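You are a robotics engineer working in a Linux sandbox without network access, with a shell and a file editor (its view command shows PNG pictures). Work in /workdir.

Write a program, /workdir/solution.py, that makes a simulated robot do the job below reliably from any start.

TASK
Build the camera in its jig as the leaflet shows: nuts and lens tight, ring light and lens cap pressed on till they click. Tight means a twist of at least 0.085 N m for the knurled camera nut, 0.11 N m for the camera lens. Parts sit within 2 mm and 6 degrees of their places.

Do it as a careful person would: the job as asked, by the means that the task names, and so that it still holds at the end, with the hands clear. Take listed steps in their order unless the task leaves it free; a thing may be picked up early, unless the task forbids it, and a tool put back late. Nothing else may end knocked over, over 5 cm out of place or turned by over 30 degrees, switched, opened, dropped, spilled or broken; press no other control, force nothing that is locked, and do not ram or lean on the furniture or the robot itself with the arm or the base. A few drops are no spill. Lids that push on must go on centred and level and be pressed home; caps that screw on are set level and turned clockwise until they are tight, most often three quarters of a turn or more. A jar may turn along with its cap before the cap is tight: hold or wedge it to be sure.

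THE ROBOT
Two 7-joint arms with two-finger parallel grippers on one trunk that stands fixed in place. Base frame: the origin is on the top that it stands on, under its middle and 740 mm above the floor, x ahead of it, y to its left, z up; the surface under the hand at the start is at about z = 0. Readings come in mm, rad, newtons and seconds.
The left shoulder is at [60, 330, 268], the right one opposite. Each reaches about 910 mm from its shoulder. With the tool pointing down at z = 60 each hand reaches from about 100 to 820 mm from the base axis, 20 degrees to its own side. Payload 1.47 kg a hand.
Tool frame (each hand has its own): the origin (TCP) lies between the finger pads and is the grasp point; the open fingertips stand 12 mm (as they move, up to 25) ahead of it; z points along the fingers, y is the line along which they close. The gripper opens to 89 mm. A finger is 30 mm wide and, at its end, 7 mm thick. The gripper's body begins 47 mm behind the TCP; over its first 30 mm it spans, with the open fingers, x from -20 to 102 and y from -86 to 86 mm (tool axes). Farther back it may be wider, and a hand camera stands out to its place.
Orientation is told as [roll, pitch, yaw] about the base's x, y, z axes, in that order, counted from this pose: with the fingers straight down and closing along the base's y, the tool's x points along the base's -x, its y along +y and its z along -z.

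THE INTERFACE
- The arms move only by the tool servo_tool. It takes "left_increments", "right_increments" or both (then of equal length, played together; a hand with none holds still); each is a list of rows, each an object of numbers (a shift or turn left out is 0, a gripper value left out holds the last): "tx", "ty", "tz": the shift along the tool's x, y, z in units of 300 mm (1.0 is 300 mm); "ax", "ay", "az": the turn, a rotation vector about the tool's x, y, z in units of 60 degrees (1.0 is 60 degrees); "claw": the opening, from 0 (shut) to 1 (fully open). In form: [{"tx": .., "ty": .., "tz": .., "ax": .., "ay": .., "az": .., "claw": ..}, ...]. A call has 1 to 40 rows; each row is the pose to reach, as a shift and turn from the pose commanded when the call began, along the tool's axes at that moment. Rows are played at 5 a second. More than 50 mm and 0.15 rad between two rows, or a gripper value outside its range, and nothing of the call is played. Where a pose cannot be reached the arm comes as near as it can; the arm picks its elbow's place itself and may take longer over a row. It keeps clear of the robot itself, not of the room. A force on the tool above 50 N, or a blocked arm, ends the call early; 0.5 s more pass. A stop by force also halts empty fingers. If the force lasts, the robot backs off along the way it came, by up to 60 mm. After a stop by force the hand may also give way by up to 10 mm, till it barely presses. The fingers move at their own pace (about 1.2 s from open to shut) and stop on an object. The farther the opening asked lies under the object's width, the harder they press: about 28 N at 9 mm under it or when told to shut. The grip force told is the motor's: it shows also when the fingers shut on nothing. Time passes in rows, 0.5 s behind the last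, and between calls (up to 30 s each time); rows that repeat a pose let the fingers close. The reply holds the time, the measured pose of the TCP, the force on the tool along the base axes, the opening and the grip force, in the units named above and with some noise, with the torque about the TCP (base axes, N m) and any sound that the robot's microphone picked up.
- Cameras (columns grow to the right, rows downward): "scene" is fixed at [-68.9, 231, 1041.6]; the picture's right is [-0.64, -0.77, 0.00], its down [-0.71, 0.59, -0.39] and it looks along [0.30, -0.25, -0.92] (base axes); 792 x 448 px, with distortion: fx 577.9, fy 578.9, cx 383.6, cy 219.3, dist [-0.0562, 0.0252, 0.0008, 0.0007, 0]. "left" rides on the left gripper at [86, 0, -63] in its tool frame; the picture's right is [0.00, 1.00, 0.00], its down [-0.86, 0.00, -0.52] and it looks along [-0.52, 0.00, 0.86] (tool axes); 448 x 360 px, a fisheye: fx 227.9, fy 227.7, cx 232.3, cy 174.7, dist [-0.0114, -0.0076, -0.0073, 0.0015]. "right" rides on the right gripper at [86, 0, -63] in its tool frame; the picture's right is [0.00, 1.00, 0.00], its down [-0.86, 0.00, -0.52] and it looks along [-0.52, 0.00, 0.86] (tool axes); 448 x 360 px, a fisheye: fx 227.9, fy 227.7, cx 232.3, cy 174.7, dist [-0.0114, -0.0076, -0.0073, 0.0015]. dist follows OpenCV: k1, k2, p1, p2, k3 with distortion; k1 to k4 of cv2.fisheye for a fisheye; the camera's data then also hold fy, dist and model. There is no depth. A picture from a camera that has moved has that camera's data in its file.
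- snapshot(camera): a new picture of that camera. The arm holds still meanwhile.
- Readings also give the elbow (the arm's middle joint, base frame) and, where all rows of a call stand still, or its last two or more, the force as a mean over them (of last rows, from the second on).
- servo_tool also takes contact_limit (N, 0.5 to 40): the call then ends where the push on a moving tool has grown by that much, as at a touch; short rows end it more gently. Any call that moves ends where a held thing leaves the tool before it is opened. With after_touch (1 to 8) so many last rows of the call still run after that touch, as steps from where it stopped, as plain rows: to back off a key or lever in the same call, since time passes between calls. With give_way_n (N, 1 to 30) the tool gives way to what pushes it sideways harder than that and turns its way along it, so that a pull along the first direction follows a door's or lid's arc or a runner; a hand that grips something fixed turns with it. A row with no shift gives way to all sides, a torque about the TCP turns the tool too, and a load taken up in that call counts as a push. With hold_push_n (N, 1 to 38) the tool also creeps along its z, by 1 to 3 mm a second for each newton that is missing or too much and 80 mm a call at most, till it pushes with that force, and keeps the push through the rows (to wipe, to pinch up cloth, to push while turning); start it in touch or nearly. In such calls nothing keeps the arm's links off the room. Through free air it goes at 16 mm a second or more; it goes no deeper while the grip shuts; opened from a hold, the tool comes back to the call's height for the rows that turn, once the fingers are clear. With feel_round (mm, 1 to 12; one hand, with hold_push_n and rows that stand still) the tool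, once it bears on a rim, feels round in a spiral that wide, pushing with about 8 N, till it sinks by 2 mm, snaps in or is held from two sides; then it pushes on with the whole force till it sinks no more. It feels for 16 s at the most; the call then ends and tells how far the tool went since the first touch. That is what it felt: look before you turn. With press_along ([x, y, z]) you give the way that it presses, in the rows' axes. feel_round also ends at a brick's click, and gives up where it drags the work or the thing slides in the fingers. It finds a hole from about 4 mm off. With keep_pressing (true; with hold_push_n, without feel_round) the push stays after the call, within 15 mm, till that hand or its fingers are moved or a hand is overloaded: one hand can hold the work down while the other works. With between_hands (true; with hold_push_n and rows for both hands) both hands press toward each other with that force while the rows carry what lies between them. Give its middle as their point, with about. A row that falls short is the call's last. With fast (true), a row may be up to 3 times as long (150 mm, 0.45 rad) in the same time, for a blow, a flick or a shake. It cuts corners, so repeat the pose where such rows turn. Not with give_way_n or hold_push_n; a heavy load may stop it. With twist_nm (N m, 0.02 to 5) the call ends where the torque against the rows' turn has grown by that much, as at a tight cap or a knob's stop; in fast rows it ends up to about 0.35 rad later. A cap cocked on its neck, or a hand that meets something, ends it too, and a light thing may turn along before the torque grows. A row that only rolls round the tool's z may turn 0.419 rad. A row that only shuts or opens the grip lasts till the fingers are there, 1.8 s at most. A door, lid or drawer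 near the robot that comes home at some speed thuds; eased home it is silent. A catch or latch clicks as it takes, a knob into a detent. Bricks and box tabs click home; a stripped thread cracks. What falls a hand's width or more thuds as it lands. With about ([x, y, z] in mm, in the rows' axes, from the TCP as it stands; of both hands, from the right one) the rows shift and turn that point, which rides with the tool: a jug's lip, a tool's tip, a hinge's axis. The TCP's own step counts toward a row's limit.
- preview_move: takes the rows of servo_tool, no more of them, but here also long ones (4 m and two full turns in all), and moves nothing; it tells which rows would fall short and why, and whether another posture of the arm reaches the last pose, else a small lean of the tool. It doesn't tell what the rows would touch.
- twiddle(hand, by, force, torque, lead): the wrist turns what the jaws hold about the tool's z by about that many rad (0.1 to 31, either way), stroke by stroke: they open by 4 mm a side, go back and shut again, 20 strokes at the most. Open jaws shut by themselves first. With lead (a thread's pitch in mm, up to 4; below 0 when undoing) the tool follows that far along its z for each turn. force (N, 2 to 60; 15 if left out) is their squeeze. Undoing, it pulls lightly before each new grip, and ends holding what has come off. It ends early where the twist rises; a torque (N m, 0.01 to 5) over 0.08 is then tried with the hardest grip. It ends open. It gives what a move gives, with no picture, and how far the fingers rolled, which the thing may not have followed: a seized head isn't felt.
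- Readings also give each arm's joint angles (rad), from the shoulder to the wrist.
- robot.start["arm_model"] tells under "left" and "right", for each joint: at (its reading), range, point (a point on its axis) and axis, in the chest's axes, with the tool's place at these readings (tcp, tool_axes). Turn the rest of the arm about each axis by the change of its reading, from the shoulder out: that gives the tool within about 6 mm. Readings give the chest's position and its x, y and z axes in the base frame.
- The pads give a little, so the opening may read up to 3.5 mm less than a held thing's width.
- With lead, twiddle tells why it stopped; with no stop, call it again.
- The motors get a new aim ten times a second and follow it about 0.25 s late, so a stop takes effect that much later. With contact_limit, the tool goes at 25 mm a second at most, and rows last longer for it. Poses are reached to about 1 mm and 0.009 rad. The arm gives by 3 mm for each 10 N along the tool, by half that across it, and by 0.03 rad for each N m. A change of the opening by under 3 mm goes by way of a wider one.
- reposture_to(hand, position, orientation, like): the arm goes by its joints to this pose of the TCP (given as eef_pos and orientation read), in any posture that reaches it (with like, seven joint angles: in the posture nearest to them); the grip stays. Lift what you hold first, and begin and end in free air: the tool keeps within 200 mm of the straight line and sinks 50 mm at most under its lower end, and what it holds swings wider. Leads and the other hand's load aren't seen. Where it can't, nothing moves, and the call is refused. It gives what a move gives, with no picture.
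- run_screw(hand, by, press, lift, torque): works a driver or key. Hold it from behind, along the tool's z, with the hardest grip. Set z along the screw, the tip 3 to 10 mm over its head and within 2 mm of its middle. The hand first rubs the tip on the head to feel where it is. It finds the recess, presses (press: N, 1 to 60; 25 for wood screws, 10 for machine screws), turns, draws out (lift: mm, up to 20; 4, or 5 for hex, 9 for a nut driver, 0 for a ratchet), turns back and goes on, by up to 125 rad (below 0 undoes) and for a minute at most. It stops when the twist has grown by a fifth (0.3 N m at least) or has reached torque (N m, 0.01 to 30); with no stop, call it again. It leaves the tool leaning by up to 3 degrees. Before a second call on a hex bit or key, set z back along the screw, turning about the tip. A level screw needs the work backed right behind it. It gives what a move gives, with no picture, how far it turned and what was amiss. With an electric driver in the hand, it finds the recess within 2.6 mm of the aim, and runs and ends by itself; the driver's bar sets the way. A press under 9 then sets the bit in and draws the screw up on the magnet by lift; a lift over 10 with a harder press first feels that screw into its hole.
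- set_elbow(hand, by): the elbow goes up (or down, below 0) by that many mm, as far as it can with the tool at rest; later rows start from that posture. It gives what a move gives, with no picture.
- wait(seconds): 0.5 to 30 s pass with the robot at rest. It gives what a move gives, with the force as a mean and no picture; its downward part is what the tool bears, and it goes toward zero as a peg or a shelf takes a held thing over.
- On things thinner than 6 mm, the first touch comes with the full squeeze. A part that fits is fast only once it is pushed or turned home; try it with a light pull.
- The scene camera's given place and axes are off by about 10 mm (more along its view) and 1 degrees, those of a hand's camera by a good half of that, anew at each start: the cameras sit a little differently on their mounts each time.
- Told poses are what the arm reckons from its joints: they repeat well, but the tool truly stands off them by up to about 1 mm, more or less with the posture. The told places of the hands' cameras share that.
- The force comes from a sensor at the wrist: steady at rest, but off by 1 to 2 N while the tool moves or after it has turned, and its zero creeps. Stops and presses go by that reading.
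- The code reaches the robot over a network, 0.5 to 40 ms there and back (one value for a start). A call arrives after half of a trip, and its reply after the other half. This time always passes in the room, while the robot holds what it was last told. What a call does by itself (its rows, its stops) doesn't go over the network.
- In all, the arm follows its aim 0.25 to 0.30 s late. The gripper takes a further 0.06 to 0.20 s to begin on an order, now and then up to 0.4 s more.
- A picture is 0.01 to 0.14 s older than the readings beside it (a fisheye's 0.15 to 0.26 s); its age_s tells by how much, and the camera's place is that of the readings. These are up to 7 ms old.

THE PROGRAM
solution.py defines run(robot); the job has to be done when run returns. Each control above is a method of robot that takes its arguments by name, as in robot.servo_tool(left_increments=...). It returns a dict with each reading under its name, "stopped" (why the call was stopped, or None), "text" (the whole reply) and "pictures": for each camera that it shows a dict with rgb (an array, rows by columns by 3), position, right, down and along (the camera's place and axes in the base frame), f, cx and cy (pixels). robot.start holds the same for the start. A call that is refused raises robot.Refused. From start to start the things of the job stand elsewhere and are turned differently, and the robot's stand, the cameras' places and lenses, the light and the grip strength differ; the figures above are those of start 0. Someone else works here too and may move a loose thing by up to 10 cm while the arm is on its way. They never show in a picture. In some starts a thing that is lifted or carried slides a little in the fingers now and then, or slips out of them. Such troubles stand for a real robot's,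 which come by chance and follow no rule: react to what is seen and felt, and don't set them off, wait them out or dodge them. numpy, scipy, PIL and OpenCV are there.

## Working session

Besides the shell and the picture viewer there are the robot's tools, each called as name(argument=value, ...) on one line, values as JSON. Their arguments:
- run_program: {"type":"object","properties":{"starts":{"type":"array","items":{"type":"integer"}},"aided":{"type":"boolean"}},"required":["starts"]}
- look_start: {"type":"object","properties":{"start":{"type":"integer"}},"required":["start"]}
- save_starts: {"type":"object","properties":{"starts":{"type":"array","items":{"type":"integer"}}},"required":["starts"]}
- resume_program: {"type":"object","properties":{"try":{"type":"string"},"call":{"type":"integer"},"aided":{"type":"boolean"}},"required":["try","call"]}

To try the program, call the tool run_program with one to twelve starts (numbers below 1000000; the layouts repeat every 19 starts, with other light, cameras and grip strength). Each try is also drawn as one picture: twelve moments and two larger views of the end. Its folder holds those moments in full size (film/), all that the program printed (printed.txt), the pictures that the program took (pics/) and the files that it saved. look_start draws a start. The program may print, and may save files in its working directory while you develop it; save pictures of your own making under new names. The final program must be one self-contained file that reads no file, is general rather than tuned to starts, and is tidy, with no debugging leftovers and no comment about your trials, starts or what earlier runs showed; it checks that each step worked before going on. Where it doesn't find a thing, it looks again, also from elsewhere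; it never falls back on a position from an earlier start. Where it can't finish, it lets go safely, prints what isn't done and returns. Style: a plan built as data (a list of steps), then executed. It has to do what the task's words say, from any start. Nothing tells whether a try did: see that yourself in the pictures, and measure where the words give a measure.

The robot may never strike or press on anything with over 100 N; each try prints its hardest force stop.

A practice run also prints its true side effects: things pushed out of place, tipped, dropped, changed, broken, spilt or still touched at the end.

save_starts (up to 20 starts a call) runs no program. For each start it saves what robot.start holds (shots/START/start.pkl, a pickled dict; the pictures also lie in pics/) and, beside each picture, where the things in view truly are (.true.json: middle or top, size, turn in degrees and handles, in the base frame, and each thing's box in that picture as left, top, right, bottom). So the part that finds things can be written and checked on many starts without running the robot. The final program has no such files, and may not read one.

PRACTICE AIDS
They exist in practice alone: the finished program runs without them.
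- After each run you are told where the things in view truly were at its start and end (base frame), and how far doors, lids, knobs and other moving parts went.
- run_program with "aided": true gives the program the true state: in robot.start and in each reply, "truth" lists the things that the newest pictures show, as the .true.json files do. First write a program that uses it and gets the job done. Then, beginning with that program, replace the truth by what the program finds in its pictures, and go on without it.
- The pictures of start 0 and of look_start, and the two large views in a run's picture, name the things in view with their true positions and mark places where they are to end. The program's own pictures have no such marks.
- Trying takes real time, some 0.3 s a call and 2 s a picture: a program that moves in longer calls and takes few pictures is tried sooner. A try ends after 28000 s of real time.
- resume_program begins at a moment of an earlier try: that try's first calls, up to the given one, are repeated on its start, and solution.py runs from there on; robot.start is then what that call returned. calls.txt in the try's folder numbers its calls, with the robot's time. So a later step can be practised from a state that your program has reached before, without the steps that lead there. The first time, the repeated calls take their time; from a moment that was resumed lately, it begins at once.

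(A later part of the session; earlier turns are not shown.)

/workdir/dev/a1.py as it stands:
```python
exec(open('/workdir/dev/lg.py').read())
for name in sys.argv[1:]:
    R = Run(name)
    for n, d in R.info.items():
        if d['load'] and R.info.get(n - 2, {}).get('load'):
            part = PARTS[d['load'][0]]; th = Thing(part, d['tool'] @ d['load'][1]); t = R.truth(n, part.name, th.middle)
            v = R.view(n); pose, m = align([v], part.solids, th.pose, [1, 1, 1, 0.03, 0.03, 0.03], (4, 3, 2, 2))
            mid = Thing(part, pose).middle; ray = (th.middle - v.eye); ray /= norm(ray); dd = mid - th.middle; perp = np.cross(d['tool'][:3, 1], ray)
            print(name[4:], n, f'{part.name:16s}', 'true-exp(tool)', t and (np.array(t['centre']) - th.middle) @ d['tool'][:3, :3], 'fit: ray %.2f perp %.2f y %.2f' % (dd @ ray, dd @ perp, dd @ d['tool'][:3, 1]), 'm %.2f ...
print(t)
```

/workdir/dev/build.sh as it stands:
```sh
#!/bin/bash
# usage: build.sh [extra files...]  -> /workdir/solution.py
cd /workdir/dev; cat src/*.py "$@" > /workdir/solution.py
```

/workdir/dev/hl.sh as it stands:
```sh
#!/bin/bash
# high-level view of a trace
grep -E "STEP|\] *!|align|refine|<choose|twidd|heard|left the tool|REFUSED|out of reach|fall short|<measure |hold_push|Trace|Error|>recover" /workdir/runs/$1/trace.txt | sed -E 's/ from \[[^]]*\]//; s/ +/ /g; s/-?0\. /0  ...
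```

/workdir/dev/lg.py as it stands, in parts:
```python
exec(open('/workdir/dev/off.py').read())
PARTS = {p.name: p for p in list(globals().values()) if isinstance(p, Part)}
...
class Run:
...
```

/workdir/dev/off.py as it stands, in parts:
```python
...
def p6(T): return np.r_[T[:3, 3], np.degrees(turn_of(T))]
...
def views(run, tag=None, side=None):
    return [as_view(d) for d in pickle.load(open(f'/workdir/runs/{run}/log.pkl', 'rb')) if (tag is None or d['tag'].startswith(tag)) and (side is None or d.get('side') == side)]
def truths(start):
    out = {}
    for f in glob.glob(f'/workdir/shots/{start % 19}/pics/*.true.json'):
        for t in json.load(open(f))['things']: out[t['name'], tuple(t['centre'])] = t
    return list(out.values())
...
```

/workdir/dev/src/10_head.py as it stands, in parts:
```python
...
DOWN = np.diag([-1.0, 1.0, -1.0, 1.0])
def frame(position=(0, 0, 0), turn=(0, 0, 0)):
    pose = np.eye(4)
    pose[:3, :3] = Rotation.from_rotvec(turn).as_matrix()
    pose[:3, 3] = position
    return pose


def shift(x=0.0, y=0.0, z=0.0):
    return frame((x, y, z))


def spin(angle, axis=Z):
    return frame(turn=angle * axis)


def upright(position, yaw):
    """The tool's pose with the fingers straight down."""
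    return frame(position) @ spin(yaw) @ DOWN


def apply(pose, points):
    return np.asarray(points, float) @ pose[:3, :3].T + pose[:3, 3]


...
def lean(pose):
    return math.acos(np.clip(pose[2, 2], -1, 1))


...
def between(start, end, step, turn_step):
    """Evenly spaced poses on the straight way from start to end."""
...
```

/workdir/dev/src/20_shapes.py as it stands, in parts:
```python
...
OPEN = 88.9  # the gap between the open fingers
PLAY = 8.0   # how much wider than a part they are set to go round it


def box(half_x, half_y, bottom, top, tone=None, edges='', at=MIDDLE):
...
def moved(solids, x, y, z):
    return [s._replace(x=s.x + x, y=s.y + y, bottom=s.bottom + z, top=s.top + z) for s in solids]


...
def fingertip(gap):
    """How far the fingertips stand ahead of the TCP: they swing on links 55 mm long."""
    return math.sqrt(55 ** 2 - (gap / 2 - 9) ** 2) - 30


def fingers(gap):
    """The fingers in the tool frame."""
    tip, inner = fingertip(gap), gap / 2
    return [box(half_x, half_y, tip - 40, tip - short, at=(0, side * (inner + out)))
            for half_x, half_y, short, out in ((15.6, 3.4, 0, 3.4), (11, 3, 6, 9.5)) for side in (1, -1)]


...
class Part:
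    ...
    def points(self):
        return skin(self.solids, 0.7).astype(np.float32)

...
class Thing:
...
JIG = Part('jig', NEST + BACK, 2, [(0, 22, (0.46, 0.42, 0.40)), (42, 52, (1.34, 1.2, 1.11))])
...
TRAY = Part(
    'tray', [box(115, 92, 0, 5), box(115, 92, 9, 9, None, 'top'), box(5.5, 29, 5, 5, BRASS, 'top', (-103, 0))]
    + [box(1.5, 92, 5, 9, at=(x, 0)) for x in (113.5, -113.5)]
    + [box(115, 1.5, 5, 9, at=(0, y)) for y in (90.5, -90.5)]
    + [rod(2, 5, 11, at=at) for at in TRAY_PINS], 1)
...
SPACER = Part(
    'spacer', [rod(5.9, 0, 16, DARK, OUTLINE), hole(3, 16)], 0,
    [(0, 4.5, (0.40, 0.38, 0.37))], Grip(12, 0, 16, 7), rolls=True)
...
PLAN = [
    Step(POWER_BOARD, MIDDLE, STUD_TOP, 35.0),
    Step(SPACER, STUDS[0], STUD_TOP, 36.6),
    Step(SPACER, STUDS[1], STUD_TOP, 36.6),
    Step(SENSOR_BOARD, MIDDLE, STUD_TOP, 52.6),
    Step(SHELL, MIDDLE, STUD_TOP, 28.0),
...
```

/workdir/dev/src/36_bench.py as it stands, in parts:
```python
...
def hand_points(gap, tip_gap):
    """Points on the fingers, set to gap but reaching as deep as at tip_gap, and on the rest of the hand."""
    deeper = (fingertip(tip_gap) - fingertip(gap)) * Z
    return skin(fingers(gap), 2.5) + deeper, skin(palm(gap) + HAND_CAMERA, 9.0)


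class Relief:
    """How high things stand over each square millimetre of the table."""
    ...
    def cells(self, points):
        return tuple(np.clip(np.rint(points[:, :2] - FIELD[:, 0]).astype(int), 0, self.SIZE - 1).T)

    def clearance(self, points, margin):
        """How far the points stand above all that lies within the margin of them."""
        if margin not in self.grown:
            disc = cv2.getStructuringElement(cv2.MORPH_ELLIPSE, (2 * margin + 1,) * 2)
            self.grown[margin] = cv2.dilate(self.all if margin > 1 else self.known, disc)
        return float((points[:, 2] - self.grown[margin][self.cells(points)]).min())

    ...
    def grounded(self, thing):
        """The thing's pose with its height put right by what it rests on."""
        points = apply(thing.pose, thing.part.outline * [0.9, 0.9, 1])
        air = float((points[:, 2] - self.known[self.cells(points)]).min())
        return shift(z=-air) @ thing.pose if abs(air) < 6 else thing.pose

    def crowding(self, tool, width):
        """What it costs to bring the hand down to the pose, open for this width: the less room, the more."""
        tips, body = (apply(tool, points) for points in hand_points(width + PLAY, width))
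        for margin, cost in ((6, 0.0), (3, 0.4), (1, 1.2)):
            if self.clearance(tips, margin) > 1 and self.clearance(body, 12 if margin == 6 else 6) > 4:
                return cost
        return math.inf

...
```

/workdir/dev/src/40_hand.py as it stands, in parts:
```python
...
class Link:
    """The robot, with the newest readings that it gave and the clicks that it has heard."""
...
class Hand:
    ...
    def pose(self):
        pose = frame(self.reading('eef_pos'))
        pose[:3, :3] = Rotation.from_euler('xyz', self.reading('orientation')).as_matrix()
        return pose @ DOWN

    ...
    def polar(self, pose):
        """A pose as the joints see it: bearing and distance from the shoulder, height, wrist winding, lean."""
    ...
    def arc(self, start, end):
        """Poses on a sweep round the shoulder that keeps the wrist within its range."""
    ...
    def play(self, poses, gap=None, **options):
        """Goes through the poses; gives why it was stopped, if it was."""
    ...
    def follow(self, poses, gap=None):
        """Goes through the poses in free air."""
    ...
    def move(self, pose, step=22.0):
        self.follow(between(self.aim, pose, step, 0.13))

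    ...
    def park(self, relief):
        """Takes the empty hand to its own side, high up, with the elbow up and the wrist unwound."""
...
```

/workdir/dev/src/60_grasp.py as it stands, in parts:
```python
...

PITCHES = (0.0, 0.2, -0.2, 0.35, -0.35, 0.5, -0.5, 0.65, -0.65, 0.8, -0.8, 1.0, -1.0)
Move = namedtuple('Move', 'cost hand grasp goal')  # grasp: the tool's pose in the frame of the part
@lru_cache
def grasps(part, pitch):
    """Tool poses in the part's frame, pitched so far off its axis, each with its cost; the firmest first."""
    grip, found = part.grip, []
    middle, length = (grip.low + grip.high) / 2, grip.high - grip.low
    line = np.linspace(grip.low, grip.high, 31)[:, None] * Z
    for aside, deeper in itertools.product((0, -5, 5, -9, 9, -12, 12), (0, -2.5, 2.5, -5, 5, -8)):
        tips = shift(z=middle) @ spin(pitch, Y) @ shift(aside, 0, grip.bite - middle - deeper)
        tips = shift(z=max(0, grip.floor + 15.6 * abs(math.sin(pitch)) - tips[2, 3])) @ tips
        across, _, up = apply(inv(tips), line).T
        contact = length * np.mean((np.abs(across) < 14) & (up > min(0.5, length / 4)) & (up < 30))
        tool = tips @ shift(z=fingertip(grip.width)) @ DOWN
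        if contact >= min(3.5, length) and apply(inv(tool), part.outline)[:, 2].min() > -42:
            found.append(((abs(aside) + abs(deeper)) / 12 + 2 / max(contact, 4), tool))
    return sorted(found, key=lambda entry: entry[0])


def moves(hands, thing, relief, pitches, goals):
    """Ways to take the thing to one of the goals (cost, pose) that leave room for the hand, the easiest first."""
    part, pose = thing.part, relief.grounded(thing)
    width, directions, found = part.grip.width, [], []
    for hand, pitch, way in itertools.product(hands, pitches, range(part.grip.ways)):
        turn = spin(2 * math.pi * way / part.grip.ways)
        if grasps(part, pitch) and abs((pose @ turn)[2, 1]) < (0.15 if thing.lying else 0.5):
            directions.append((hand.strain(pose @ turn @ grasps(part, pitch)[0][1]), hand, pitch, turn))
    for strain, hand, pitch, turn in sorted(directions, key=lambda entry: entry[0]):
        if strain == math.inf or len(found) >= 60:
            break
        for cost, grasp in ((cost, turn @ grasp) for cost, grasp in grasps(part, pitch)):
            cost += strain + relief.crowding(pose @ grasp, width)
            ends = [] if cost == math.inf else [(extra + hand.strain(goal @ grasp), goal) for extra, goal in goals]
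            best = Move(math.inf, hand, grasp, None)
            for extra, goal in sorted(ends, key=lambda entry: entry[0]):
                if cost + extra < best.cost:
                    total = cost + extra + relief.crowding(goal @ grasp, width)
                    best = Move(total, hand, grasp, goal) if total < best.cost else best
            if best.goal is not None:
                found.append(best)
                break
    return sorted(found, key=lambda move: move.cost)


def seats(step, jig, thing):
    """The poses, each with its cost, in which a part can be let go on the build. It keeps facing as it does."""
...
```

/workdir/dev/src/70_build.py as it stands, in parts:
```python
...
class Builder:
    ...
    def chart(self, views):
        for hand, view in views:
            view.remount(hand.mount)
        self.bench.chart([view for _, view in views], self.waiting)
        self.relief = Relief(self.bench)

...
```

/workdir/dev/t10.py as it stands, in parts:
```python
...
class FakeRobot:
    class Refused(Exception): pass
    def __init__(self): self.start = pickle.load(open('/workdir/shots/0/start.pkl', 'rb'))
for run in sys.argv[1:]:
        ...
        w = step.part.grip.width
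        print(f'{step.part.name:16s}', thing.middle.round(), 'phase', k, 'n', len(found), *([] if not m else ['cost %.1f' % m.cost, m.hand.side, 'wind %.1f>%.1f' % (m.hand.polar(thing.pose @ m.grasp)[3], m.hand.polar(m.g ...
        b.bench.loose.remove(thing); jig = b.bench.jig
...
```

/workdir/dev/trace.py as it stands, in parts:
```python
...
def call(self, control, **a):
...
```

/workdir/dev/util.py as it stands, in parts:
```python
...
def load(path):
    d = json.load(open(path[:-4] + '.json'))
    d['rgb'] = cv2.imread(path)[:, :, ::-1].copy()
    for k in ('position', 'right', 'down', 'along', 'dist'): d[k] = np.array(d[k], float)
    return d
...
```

View /workdir/pics/a.png

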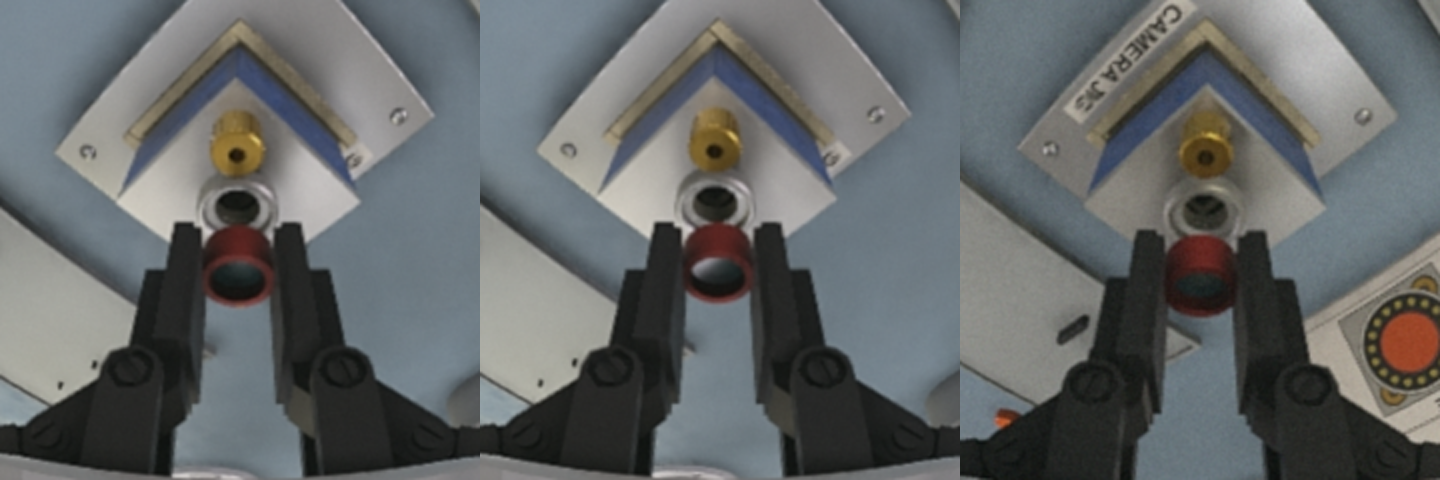

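```bash
cd /workdir/dev
cat > e11.py <<'EOF'

np.set_printoptions(precision=1, suppress=True, linewidth=220)
def run(robot):
    link = Link(robot); L, h = Hand(link, 'left'), Hand(link, 'right')
    L.park(None); h.park(None)
    out = open('out.txt', 'w')
    P = lambda *a: print(*a, file=out, flush=True)
    T = upright((374, -39, 130), -2.35)
    h.follow(h.arc(h.aim, shift(z=100) @ T)); h.move(T)
    err = lambda T=T: (h.pose - T)[:3, 3]
    e = [err()]
    for k in range(14): link.call('wait', seconds=0.5); e.append(err())
    P('wait', np.array(e).T)
    e = []
    for k in range(10): h.play([h.aim] * 2); e.append(err())
    P('hold rows', np.array(e).T)
    rng = np.random.default_rng(0)
    for name, step, opt in (('2mm lim', 2, dict(contact_limit=6)), ('0.5mm', 0.5, {}), ('4mm', 4, {})):
        e = []
        for k in range(8):
            h.move(shift(*rng.normal(0, 3, 2), 25) @ T); h.move(shift(z=8) @ T); a = err()
            h.play(between(h.aim, T, step, 0.1), **opt); e.append(np.r_[a[:2], err()])
        P(name); P(np.array(e).T)
    for gain in (0, 0.3):
        for k in range(3):
            h.move(shift(*rng.normal(0, 3, 2), 25) @ T); h.move(shift(z=10) @ T); e = []
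            for j in range(10):
                h.play([shift(*(-gain * err()[:2]), -1) @ h.aim]); e.append(err(shift(z=9 - j) @ T))
            P('stair', gain); P(np.array(e).T)
    for axis in (0, 1):
        h.move(T); e = []
        for j in list(range(1, 11)) + list(range(9, -11, -1)):
            h.play([frame(0.2 * j * np.eye(3)[axis]) @ T]); e.append(err())
        P('creep', axis); P(np.array(e).T)
EOF
./build.sh e11.py
```

```text
(no output)
```

run_program(starts=[4], aided=true)

```text
start 4: the program ran to its end; ended at 248 s after 236 calls; force stops 0; side effects: none; picture: runs/024_start4/film.png
truly, at the start (base frame, mm): power board middle [428.0, 241.0, 21.0], turned -91.0 degrees; board spacer middle [256.0, 79.0, 8.0], turned -32.0 degrees; board spacer middle [274.0, -83.0, 8.0], turned 115.0 degrees; sensor board middle [425.0, 153.0, 18.0], turned -91.0 degrees; camera shell middle [193.0, 213.0, 17.0], turned -167.0 degrees; front plate middle [460.0, -303.0, 16.0], turned -23.0 degrees; infrared filter middle [204.0, 31.0, 6.0], turned -154.0 degrees; knurled camera nut middle [169.0, -48.0, 8.0], turned 105.0 degrees; knurled camera nut middle [268.0, -358.0, 8.0], turned -149.0 degrees; camera lens middle [343.0, -357.0, 25.0], turned -44.0 degrees; ring light middle [139.0, -216.0, 6.0], turned 107.0 degrees; lens cap middle [449.0, -93.0, 6.0], turned -129.0 degrees; camera optics tray middle [355.0, -225.0, 8.0], turned -90.0 degrees; camera board tray middle [365.0, 199.0, 8.0], turned -91.0 degrees; camera back middle [355.0, -20.0, 47.0], turned -90.0 degrees; camera jig middle [355.0, -20.0, 11.0], turned -90.0 degrees
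truly, at the end (base frame, mm): power board middle [428.0, 241.0, 21.0], turned -91.0 degrees; board spacer middle [256.0, 79.0, 8.0], turned -32.0 degrees; board spacer middle [274.0, -83.0, 8.0], turned 115.0 degrees; sensor board middle [425.0, 153.0, 18.0], turned -91.0 degrees; camera shell middle [193.0, 213.0, 17.0], turned -167.0 degrees; front plate middle [460.0, -303.0, 16.0], turned -23.0 degrees; infrared filter middle [204.0, 31.0, 6.0], turned -154.0 degrees; knurled camera nut middle [169.0, -48.0, 8.0], turned 105.0 degrees; knurled camera nut middle [268.0, -358.0, 8.0], turned -149.0 degrees; camera lens middle [343.0, -357.0, 25.0], turned -44.0 degrees; ring light middle [139.0, -216.0, 6.0], turned 107.0 degrees; lens cap middle [449.0, -93.0, 6.0], turned -129.0 degrees; camera back middle [355.0, -20.0, 47.0], turned -90.0 degrees; camera jig middle [355.0, -20.0, 11.0], turned -90.0 degrees; camera optics tray middle [355.0, -225.0, 8.0], turned -90.0 degrees; camera leaflet middle [629.0, 18.0, 133.0], turned -88.0 degrees
```

```bash
cat /workdir/runs/024_start4/out.txt
```

```text
wait [[-0.6 -0.4 -0.4 -0.4 -0.4 -0.4 -0.4 -0.4 -0.4 -0.4 -0.4 -0.4 -0.4 -0.4 -0.4]
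 [ 0.2  0.2  0.2  0.2  0.2  0.2  0.2  0.2  0.2  0.2  0.2  0.2  0.2  0.2  0.2]
 [ 0.7  1.   1.   1.   1.   1.   1.   1.   1.   1.   1.   1.   1.   1.   1. ]]
hold rows [[-0.4 -0.4 -0.4 -0.4 -0.4 -0.4 -0.4 -0.4 -0.4 -0.4]
 [ 0.2  0.2  0.2  0.2  0.2  0.2  0.2  0.2  0.2  0.2]
 [ 1.   1.   1.   1.   1.   1.   1.   1.   1.   1. ]]
2mm lim
[[-0.5 -1.  -0.3 -0.8 -0.6  0.  -1.1 -0.6]
 [ 0.4  0.4  0.3  0.2  0.7  0.5  0.5  0.9]
 [-0.5 -0.4 -0.5 -0.8 -0.7 -0.5 -0.8 -0.6]
 [ 0.3  0.2  0.2  0.4  0.6  0.4  0.4  0.7]
 [ 0.9  1.   0.3  0.6  0.   0.4  1.1  0.6]]
0.5mm
[[-0.5 -0.8 -0.7 -0.1 -0.9 -0.8 -1.  -0.6]
 [ 0.4  0.7  0.1  0.   0.5  0.9 -0.1  0.3]
 [ 0.2 -0.7 -0.8 -0.6 -0.2 -0.5 -0.7 -0.4]
 [-0.1  0.4  0.   0.2  0.3  0.3  0.1  0.3]
 [ 0.6  1.   0.3  0.2  1.2  0.8  1.4  0.9]]
4mm
[[-0.4 -0.3 -0.8 -0.5 -0.4 -0.8 -0.3 -0.3]
 [ 0.3  0.5  0.9 -0.2  0.8  0.5  0.6  0.3]
 [-0.4 -0.5 -0.7 -0.5 -0.6 -0.5 -0.6 -0.5]
 [ 0.1  0.3 -0.4  0.4  0.3  0.2  0.3  0.5]
 [ 1.   0.7  0.7  0.8  0.3  0.5  0.5  0.1]]
stair 0
[[-0.5 -0.6 -0.4 -0.5 -0.5 -0.8 -0.8 -0.8 -0.5 -0.5]
 [ 0.1  0.2  0.1  0.1  0.3  0.1 -0.2 -0.1  0.   0.2]
 [ 1.   1.   0.9  0.5  0.5  0.4  0.2  1.3  1.2  1.4]]
stair 0
[[-0.7  0.  -0.8 -0.7 -0.9 -0.8 -0.9  0.2  0.1  0.2]
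 [ 0.6  0.6  0.9 -0.4  0.8 -0.3  0.8 -0.2 -0.4 -0.3]
 [ 0.9  0.5  0.6  0.8  0.7  0.6  0.3  0.3  0.4  1.5]]
stair 0
[[-0.8 -0.6 -0.6 -0.5 -0.7 -0.8 -0.4 -0.4 -0.9 -1.1]
 [ 0.2 -0.1  0.3  0.1  0.3  0.2  0.1  0.2  0.2  0.2]
 [ 0.7  0.7  0.6  0.6  0.3  0.4  0.4  1.4  1.1  1. ]]
stair 0.3
[[ 0.4 -0.5 -0.5  0.4  0.2  0.3  0.2  0.2  0.1 -0.1]
 [ 0.6 -0.4  0.6 -0.4  0.   0.1 -0.1 -0.3 -0.1 -0.4]
 [ 0.4  0.4  0.5  0.8  0.3  0.7  1.4  1.1  0.9  0.9]]
stair 0.3
[[-0.9  0.3  0.4  0.5 -0.8  0.5  0.2  0.1  0.   0.1]
 [ 0.5  0.3 -0.3  0.5  0.4 -0.8  0.6  0.1  0.3 -0.9]
 [ 1.   1.5  1.   1.2  0.8  0.8  0.5  0.5  0.3 -0.1]]
stair 0.3
[[ 0.4 -0.7  0.4  0.3 -1.   0.4  0.2  0.3  0.3 -0.9]
 [-0.5  0.7 -0.6  0.7  0.2 -0.8  0.4  0.5  0.   0. ]
 [ 0.4  0.5  1.2  1.   0.8  0.8  0.4  0.6  0.3  0.3]]
creep 0
[[ 0.2  0.2  0.2  0.2  0.2  0.2  0.2  1.1  1.   1.   1.   1.   1.   1.   0.1  0.3  0.3  0.3  0.3  0.3  0.3 -0.8 -0.7 -0.7 -0.7 -0.7 -0.7 -0.7 -1.9 -1.8]
 [ 0.4  0.4  0.4  0.4  0.4  0.4  0.4  0.3  0.3  0.3  0.3  0.3  0.3  0.3  0.4  0.4  0.4  0.4  0.4  0.4  0.4  0.2  0.1  0.1  0.1  0.1  0.1  0.1  0.1  0. ]
 [ 0.4  0.4  0.4  0.4  0.4  0.4  0.4  0.4  0.3  0.3  0.3  0.3  0.3  0.3  0.3  0.4  0.4  0.4  0.4  0.4  0.4  1.2  1.2  1.2  1.2  1.2  1.2  1.2  1.4  1.4]]
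creep 1
[[ 0.2  0.3  0.2  0.2  0.1  0.1  0.1  0.1  0.1  0.1  0.1  0.1  0.1  0.1  0.1  0.1  0.1  0.2  0.1  0.1  0.1  0.1  0.1  0.1  0.1  0.1  0.1  0.1  0.1  0.1]
 [ 0.2  0.2  0.2  0.2  1.4  1.4  1.4  1.4  1.4  1.4  1.4  1.4  1.4  1.4  1.4  1.4  1.4  0.1  0.3  0.3  0.3  0.3  0.3  0.3 -0.9 -0.8 -0.8 -0.8 -0.8 -0.8]
 [ 1.1  1.1  1.1  1.1  1.2  1.2  1.2  1.2  1.2  1.2  1.2  1.2  1.2  1.2  1.2  1.2  1.2  1.2  1.3  1.2  1.2  1.2  1.2  1.2  0.9  1.   1.   1.   1.   1. ]]
```

```bash
cd /workdir/dev
cat > ed.py <<'EOF'
def sub(f, a, b):
    p = '/workdir/dev/src/' + f; s = open(p).read(); assert s.count(a) == 1, (f, s.count(a), a); open(p, 'w').write(s.replace(a, b))
EOF
python3 - <<'EOF'
exec(open('/workdir/dev/ed.py').read())
sub('60_grasp.py', "0.8, -0.8, 1.0, -1.0)", "0.8, -0.8, 1.0, -1.0, 1.2, -1.2)")
sub('60_grasp.py', "def grasps(part, pitch):", "def grasps(part, pitch, lying):")
sub('60_grasp.py', """        tips = shift(z=max(0, grip.floor + 15.6 * abs(math.sin(pitch)) - tips[2, 3])) @ tips
""", """        tips[2, 3] = max(tips[2, 3], grip.floor + PAD * abs(math.sin(pitch)))
        if lying:  # the pads' lower corners go down to just above the ground
            tips[0, 3] = np.sign(pitch) * (PAD * math.cos(pitch) - min(part.radius - 1.6, 8))
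""")
sub('60_grasp.py', """        if grasps(part, pitch) and abs((pose @ turn)[2, 1]) < (0.15 if thing.lying else 0.5):
            directions.append((hand.strain(pose @ turn @ grasps(part, pitch)[0][1]), hand, pitch, turn))
    for strain, hand, pitch, turn in sorted(directions, key=lambda entry: entry[0]):
""", """        choices = grasps(part, pitch, thing.lying)
        if choices and abs((pose @ turn)[2, 1]) < (0.15 if thing.lying else 0.5):
            directions.append((hand.strain(pose @ turn @ choices[0][1]), hand, choices, turn))
    for strain, hand, choices, turn in sorted(directions, key=lambda entry: entry[0]):
""")
sub('60_grasp.py', "for cost, grasp in grasps(part, pitch)):", "for cost, grasp in choices):")
sub('20_shapes.py', "PLAY = 8.0   # how much wider than a part they are set to go round it\n", "PLAY = 8.0   # how much wider than a part they are set to go round it\nPAD = 15.6   # half the width of a finger pad\n")
sub('20_shapes.py', "((15.6, 3.4, 0, 3.4),", "((PAD, 3.4, 0, 3.4),")
EOF
cat > t11.py <<'EOF'
exec(open('/workdir/dev/off.py').read())
class FakeRobot:
    class Refused(Exception): pass
    def __init__(self): self.start = pickle.load(open('/workdir/shots/0/start.pkl', 'rb'))
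V = views('022_start13', 'survey')[:18]; b = Builder(FakeRobot())
b.bench.jig = Thing(JIG, shift(355, -20)); b.bench.chart(V, b.waiting)
print([t for t in truths(13) if 'spacer' in t['name']])
th = [t for t in b.bench.loose if t.lying][0]; print(p6(th.pose), th.pose[:3, 2], th.middle)
jig = b.bench.jig
for step in PLAN[:3]:
    if step.part is SPACER:
        for flip in (0, 1):
            relief = Relief(b.bench, th); t0 = time.time()
            found = moves(b.hands, th, relief, PITCHES, seats(step, jig.pose, th)); print(step.at, 'flip', flip, len(found), round(time.time() - t0, 1))
            for m in found[:5]:
                print('   cost %.1f' % m.cost, m.hand.side, 'wind %.1f>%.1f' % (m.hand.polar(th.pose @ m.grasp)[3], m.hand.polar(m.goal @ m.grasp)[3]), 'tilt %.2f>%.2f' % (lean(th.pose @ m.grasp @ DOWN), lean(m.goal @ m.grasp @ DOWN)), 'crowd', relief.crowding(relief.grounded(th) @ m.grasp, 12), relief.crowding(m.goal @ m.grasp, 12), 'tip', apply(m.grasp, fingertip(12) * Z).round(1), m.goal[:3, 3].round(), 'dir', (m.goal @ m.grasp)[:3, 2])
            th.pose = th.pose @ shift(z=16) @ spin(math.pi, X)
    jig.part = replace(jig.part, solids=jig.part.solids + moved(step.part.solids, *step.at, step.seat))
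EOF
python3 t11.py
```

```text
[{'name': 'board spacer', 'centre': [395.0, 70.0, 6.0], 'size': [12.0, 11.0, 16.0], 'yaw': -176.0, 'tilt': 90, 'foot_top_z': [-2.0, 13.0], 'box': [164, 80, 177, 89]}, {'name': 'board spacer', 'centre': [438.0, 1.0, 8.0], 'size': [12.0, 11.0, 16.0], 'yaw': -172.0, 'tilt': 0, 'foot_top_z': [0.0, 16.0], 'box': [129, 108, 139, 118]}]
[ 532.95 -106.25    4.92   -1.09  -59.99   -0.19] [-0.87  0.02  0.5 ] [ 532.95 -106.25    4.92]Traceback (most recent call last):
  File "/workdir/dev/t11.py", line 14, in <module>
    found = moves(b.hands, th, relief, PITCHES, seats(step, jig.pose, th)); print(step.at, 'flip', flip, len(found), round(time.time() - t0, 1))
  File "<string>", line 1035, in moves
AttributeError: 'NoneType' object has no attribute 'width'
```

```bash
cd /workdir/dev; sed -i 's/if t.lying\]\[0\]/if t.lying and t.part.grip][0]/' t11.py; python3 t11.py | tail -n +2
```

```text
[394.24  77.79   5.98  65.78  70.49 -66.69] [ 0.07 -1.    0.01] [394.8   69.81   6.09]
(19, -19) flip 0 4 0.5
   cost 4.5 left wind 2.3>2.1 tilt 0.36>1.20 crowd 1.2 0.0 tip [-1.4  0.   7.6] [374. -39.  67.] dir [-0.24 -0.9  -0.36]
   cost 4.9 right wind 3.9>3.2 tilt 0.36>1.20 crowd 1.2 0.0 tip [-1.4  0.   7.6] [374. -39.  67.] dir [-0.66 -0.66 -0.36]
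   cost 5.3 right wind 0.8>4.0 tilt 0.36>1.20 crowd 1.2 0.0 tip [-1.4  0.   7.6] [374. -39.  67.] dir [ 0.    0.93 -0.36]
   cost 5.8 left wind 5.5>4.7 tilt 0.36>1.20 crowd 1.2 0.0 tip [-1.4  0.   7.6] [374. -39.  67.] dir [-0.66 -0.66 -0.36]
(19, -19) flip 1 0 0.3
(-19, 19) flip 0 2 0.4
   cost 4.9 right wind 3.9>2.8 tilt 0.36>1.20 crowd 1.2 0.0 tip [-1.4  0.   7.6] [336.  -1.  67.] dir [-0.81 -0.47 -0.36]
   cost 5.7 left wind 5.5>4.5 tilt 0.36>1.20 crowd 1.2 0.0 tip [-1.4  0.   7.6] [336.  -1.  67.] dir [-0.81 -0.47 -0.36]
(-19, 19) flip 1 0 0.3
```

```bash
cd /workdir/dev; cat >> t11.py <<'EOF'
relief = Relief(b.bench, th); pose = relief.grounded(th); print(p6(pose), [p6(t.pose)[:2] for t in b.bench.loose if t.part is TRAY])
for pitch in (0.8, 1.0, 1.2):
    for c, g in grasps(SPACER, pitch, True)[:40:4]:
        tool = pose @ spin(math.pi) @ g
        tips, body = (apply(tool, p) for p in hand_points(20, 12))
        print(pitch, '%.2f' % c, apply(g, fingertip(12) * Z), tool[:3, 2], 'low %.1f' % tips[:, 2].min(), 'y', tips[tips[:, 2] < 9, 1].min().round(), tips[tips[:, 2] < 9, 1].max().round(), [round(relief.clearance(tips, m), 1) for m in (1, 3)], round(relief.clearance(body, 6), 1))
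EOF
python3 t11.py | tail -n 31
```

```text
[{'name': 'board spacer', 'centre': [395.0, 70.0, 6.0], 'size': [12.0, 11.0, 16.0], 'yaw': -176.0, 'tilt': 90, 'foot_top_z': [-2.0, 13.0], 'box': [164, 80, 177, 89]}, {'name': 'board spacer', 'centre': [438.0, 1.0, 8.0], 'size': [12.0, 11.0, 16.0], 'yaw': -172.0, 'tilt': 0, 'foot_top_z': [0.0, 16.0], 'box': [129, 108, 139, 118]}]
[394.24  77.79   5.98  65.78  70.49 -66.69] [ 0.07 -1.    0.01] [394.8   69.81   6.09]
(19, -19) flip 0 4 0.5
   cost 4.5 left wind 2.3>2.1 tilt 0.36>1.20 crowd 1.2 0.0 tip [-1.4  0.   7.6] [374. -39.  67.] dir [-0.24 -0.9  -0.36]
   cost 4.9 right wind 3.9>3.2 tilt 0.36>1.20 crowd 1.2 0.0 tip [-1.4  0.   7.6] [374. -39.  67.] dir [-0.66 -0.66 -0.36]
   cost 5.3 right wind 0.8>4.0 tilt 0.36>1.20 crowd 1.2 0.0 tip [-1.4  0.   7.6] [374. -39.  67.] dir [ 0.    0.93 -0.36]
   cost 5.8 left wind 5.5>4.7 tilt 0.36>1.20 crowd 1.2 0.0 tip [-1.4  0.   7.6] [374. -39.  67.] dir [-0.66 -0.66 -0.36]
(19, -19) flip 1 0 0.3
(-19, 19) flip 0 2 0.4
   cost 4.9 right wind 3.9>2.8 tilt 0.36>1.20 crowd 1.2 0.0 tip [-1.4  0.   7.6] [336.  -1.  67.] dir [-0.81 -0.47 -0.36]
   cost 5.7 left wind 5.5>4.5 tilt 0.36>1.20 crowd 1.2 0.0 tip [-1.4  0.   7.6] [336.  -1.  67.] dir [-0.81 -0.47 -0.36]
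(-19, 19) flip 1 0 0.3
[394.24  77.79   5.04  65.78  70.49 -66.69] [array([341.9 , 177.49]), array([ 355.98, -221.57])]
0.8 0.80 [6.57 0.   3.72] [-0.05  0.68 -0.73] low 0.9 y 55.0 71.0 [0.8, -2.6] -47.7
0.8 1.19 [6.57 0.   0.23] [-0.05  0.68 -0.73] low 0.9 y 59.0 74.0 [0.9, 0.9] -53.6
0.8 1.55 [ 6.57  0.   -2.64] [-0.05  0.68 -0.73] low 0.9 y 62.0 77.0 [0.9, 0.9] -53.6
0.8 1.80 [6.57 0.   2.18] [-0.05  0.68 -0.73] low 0.9 y 57.0 73.0 [0.9, -0.9] -47.7
1.0 0.77 [4.13 0.   3.25] [-0.04  0.53 -0.85] low 1.0 y 55.0 75.0 [1.0, 1.0] -27.8
1.0 1.11 [4.13 0.   4.6 ] [-0.04  0.53 -0.85] low 1.0 y 54.0 73.0 [1.0, -0.5] -27.8
1.0 1.30 [ 4.13  0.   -2.64] [-0.04  0.53 -0.85] low 0.9 y 61.0 81.0 [0.9, 0.9] -32.3
1.0 1.53 [ 4.13  0.   -3.99] [-0.04  0.53 -0.85] low 0.9 y 62.0 82.0 [0.9, 0.9] -32.4
1.0 1.96 [4.13 0.   1.68] [-0.04  0.53 -0.85] low 0.9 y 57.0 76.0 [0.9, 0.9] -20.8
1.2 0.50 [1.35 0.   7.64] [-0.02  0.35 -0.94] low 1.0 y 52.0 77.0 [1.0, -3.4] -1.1
1.2 0.84 [1.35 0.   2.07] [-0.02  0.35 -0.94] low 1.0 y 58.0 83.0 [1.0, 1.0] -11.8
1.2 1.16 [1.35 0.   4.79] [-0.02  0.35 -0.94] low 1.0 y 55.0 80.0 [1.0, 1.0] -11.8
1.2 1.38 [1.35 0.   1.06] [-0.02  0.35 -0.94] low 1.0 y 59.0 84.0 [1.0, 0.3] -11.8
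1.2 1.47 [1.35 0.   5.88] [-0.02  0.35 -0.94] low 1.0 y 54.0 79.0 [1.0, 1.0] -1.1
1.2 1.88 [ 1.35  0.   -0.65] [-0.02  0.35 -0.94] low 0.9 y 60.0 85.0 [0.9, -0.5] -4.1
```

```bash
cd /workdir/dev; python3 - <<'EOF'
exec(open('/workdir/dev/ed.py').read())
sub('36_bench.py', """        points = apply(thing.pose, thing.part.outline * [0.9, 0.9, 1])
        air = float((points[:, 2] - self.known[self.cells(points)]).min())
""", """        points = apply(thing.pose, thing.part.outline)
        air = float((points[:, 2] - self.known[self.cells(0.9 * points + 0.1 * thing.middle)]).min())
""")
EOF
python3 t11.py | head -n 26 | tail -n +3
```

```text
(19, -19) flip 0 6 0.5
   cost 4.1 right wind 3.9>1.7 tilt 0.56>1.00 crowd 0.4 0.0 tip [-4.1  0.   3.3] [374. -39.  67.] dir [-0.6   0.6  -0.54]
   cost 4.5 left wind 2.3>2.1 tilt 0.36>1.20 crowd 1.2 0.0 tip [-1.4  0.   7.6] [374. -39.  67.] dir [-0.24 -0.9  -0.36]
   cost 4.9 right wind 3.9>3.2 tilt 0.36>1.20 crowd 1.2 0.0 tip [-1.4  0.   7.6] [374. -39.  67.] dir [-0.66 -0.66 -0.36]
   cost 5.3 right wind 0.8>4.0 tilt 0.36>1.20 crowd 1.2 0.0 tip [-1.4  0.   7.6] [374. -39.  67.] dir [ 0.    0.93 -0.36]
   cost 5.3 left wind 5.5>4.7 tilt 0.56>1.00 crowd 0.4 0.0 tip [-4.1  0.   3.3] [374. -39.  67.] dir [-0.6  -0.6  -0.54]
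(19, -19) flip 1 11 0.6
   cost 4.1 left wind 2.3>2.5 tilt 0.93>0.65 crowd 1.2 0.0 tip [-8.1  0.   3.2] [374. -39.  37.] dir [ 0.    0.61 -0.8 ]
   cost 4.2 left wind 2.3>3.7 tilt 0.78>0.80 crowd 1.2 0.0 tip [-6.6  0.   3.7] [374. -39.  37.] dir [-0.69  0.19 -0.7 ]
   cost 4.3 left wind 2.3>4.7 tilt 0.58>1.00 crowd 0.4 0.0 tip [-4.1  0.   3.3] [374. -39.  67.] dir [-0.6  -0.6  -0.54]
   cost 4.4 left wind 2.3>3.5 tilt 1.08>0.50 crowd 1.2 0.0 tip [-9.4  0.   0.3] [374. -39.  37.] dir [-0.42  0.24 -0.88]
   cost 4.5 right wind 3.9>3.7 tilt 0.58>1.00 crowd 0.4 0.0 tip [-4.1  0.  -0.1] [374. -39.  67.] dir [ 0.22  0.81 -0.54]
(-19, 19) flip 0 4 0.4
   cost 4.1 right wind 3.9>1.5 tilt 0.56>1.00 crowd 0.4 0.0 tip [-4.1  0.   3.3] [336.  -1.  67.] dir [-0.6   0.6  -0.54]
   cost 4.9 right wind 3.9>2.8 tilt 0.36>1.20 crowd 1.2 0.0 tip [-1.4  0.   7.6] [336.  -1.  67.] dir [-0.81 -0.47 -0.36]
   cost 5.2 left wind 5.5>4.7 tilt 0.56>1.00 crowd 0.4 0.0 tip [-4.1  0.   3.3] [336.  -1.  67.] dir [-0.6  -0.6  -0.54]
   cost 5.7 left wind 5.5>4.5 tilt 0.36>1.20 crowd 1.2 0.0 tip [-1.4  0.   7.6] [336.  -1.  67.] dir [-0.81 -0.47 -0.36]
(-19, 19) flip 1 11 0.6
   cost 4.2 left wind 2.3>4.7 tilt 0.58>1.00 crowd 0.4 0.0 tip [-4.1  0.   3.3] [336.  -1.  67.] dir [-0.6  -0.6  -0.54]
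   cost 4.6 left wind 2.3>5.6 tilt 0.93>0.65 crowd 1.2 0.0 tip [-8.1  0.   3.2] [336.  -1.  37.] dir [-0.   -0.61 -0.8 ]
   cost 4.9 right wind 3.9>3.6 tilt 0.58>1.00 crowd 0.4 0.0 tip [-4.1  0.  -0.1] [336.  -1.  67.] dir [ 0.22  0.81 -0.54]
   cost 4.9 left wind 5.4>2.4 tilt 0.58>1.00 crowd 0.4 0.0 tip [-4.1  0.  -0.1] [336.  -1.  67.] dir [-0.   -0.84 -0.54]
   cost 5.0 left wind 2.3>4.5 tilt 0.78>0.80 crowd 1.2 0.0 tip [-6.6  0.   3.7] [336.  -1.  67.] dir [-0.62 -0.36 -0.7 ]
[394.24  77.79   5.6   65.78  70.49 -66.69] [array([341.9 , 177.49]), array([ 355.98, -221.57])]
```

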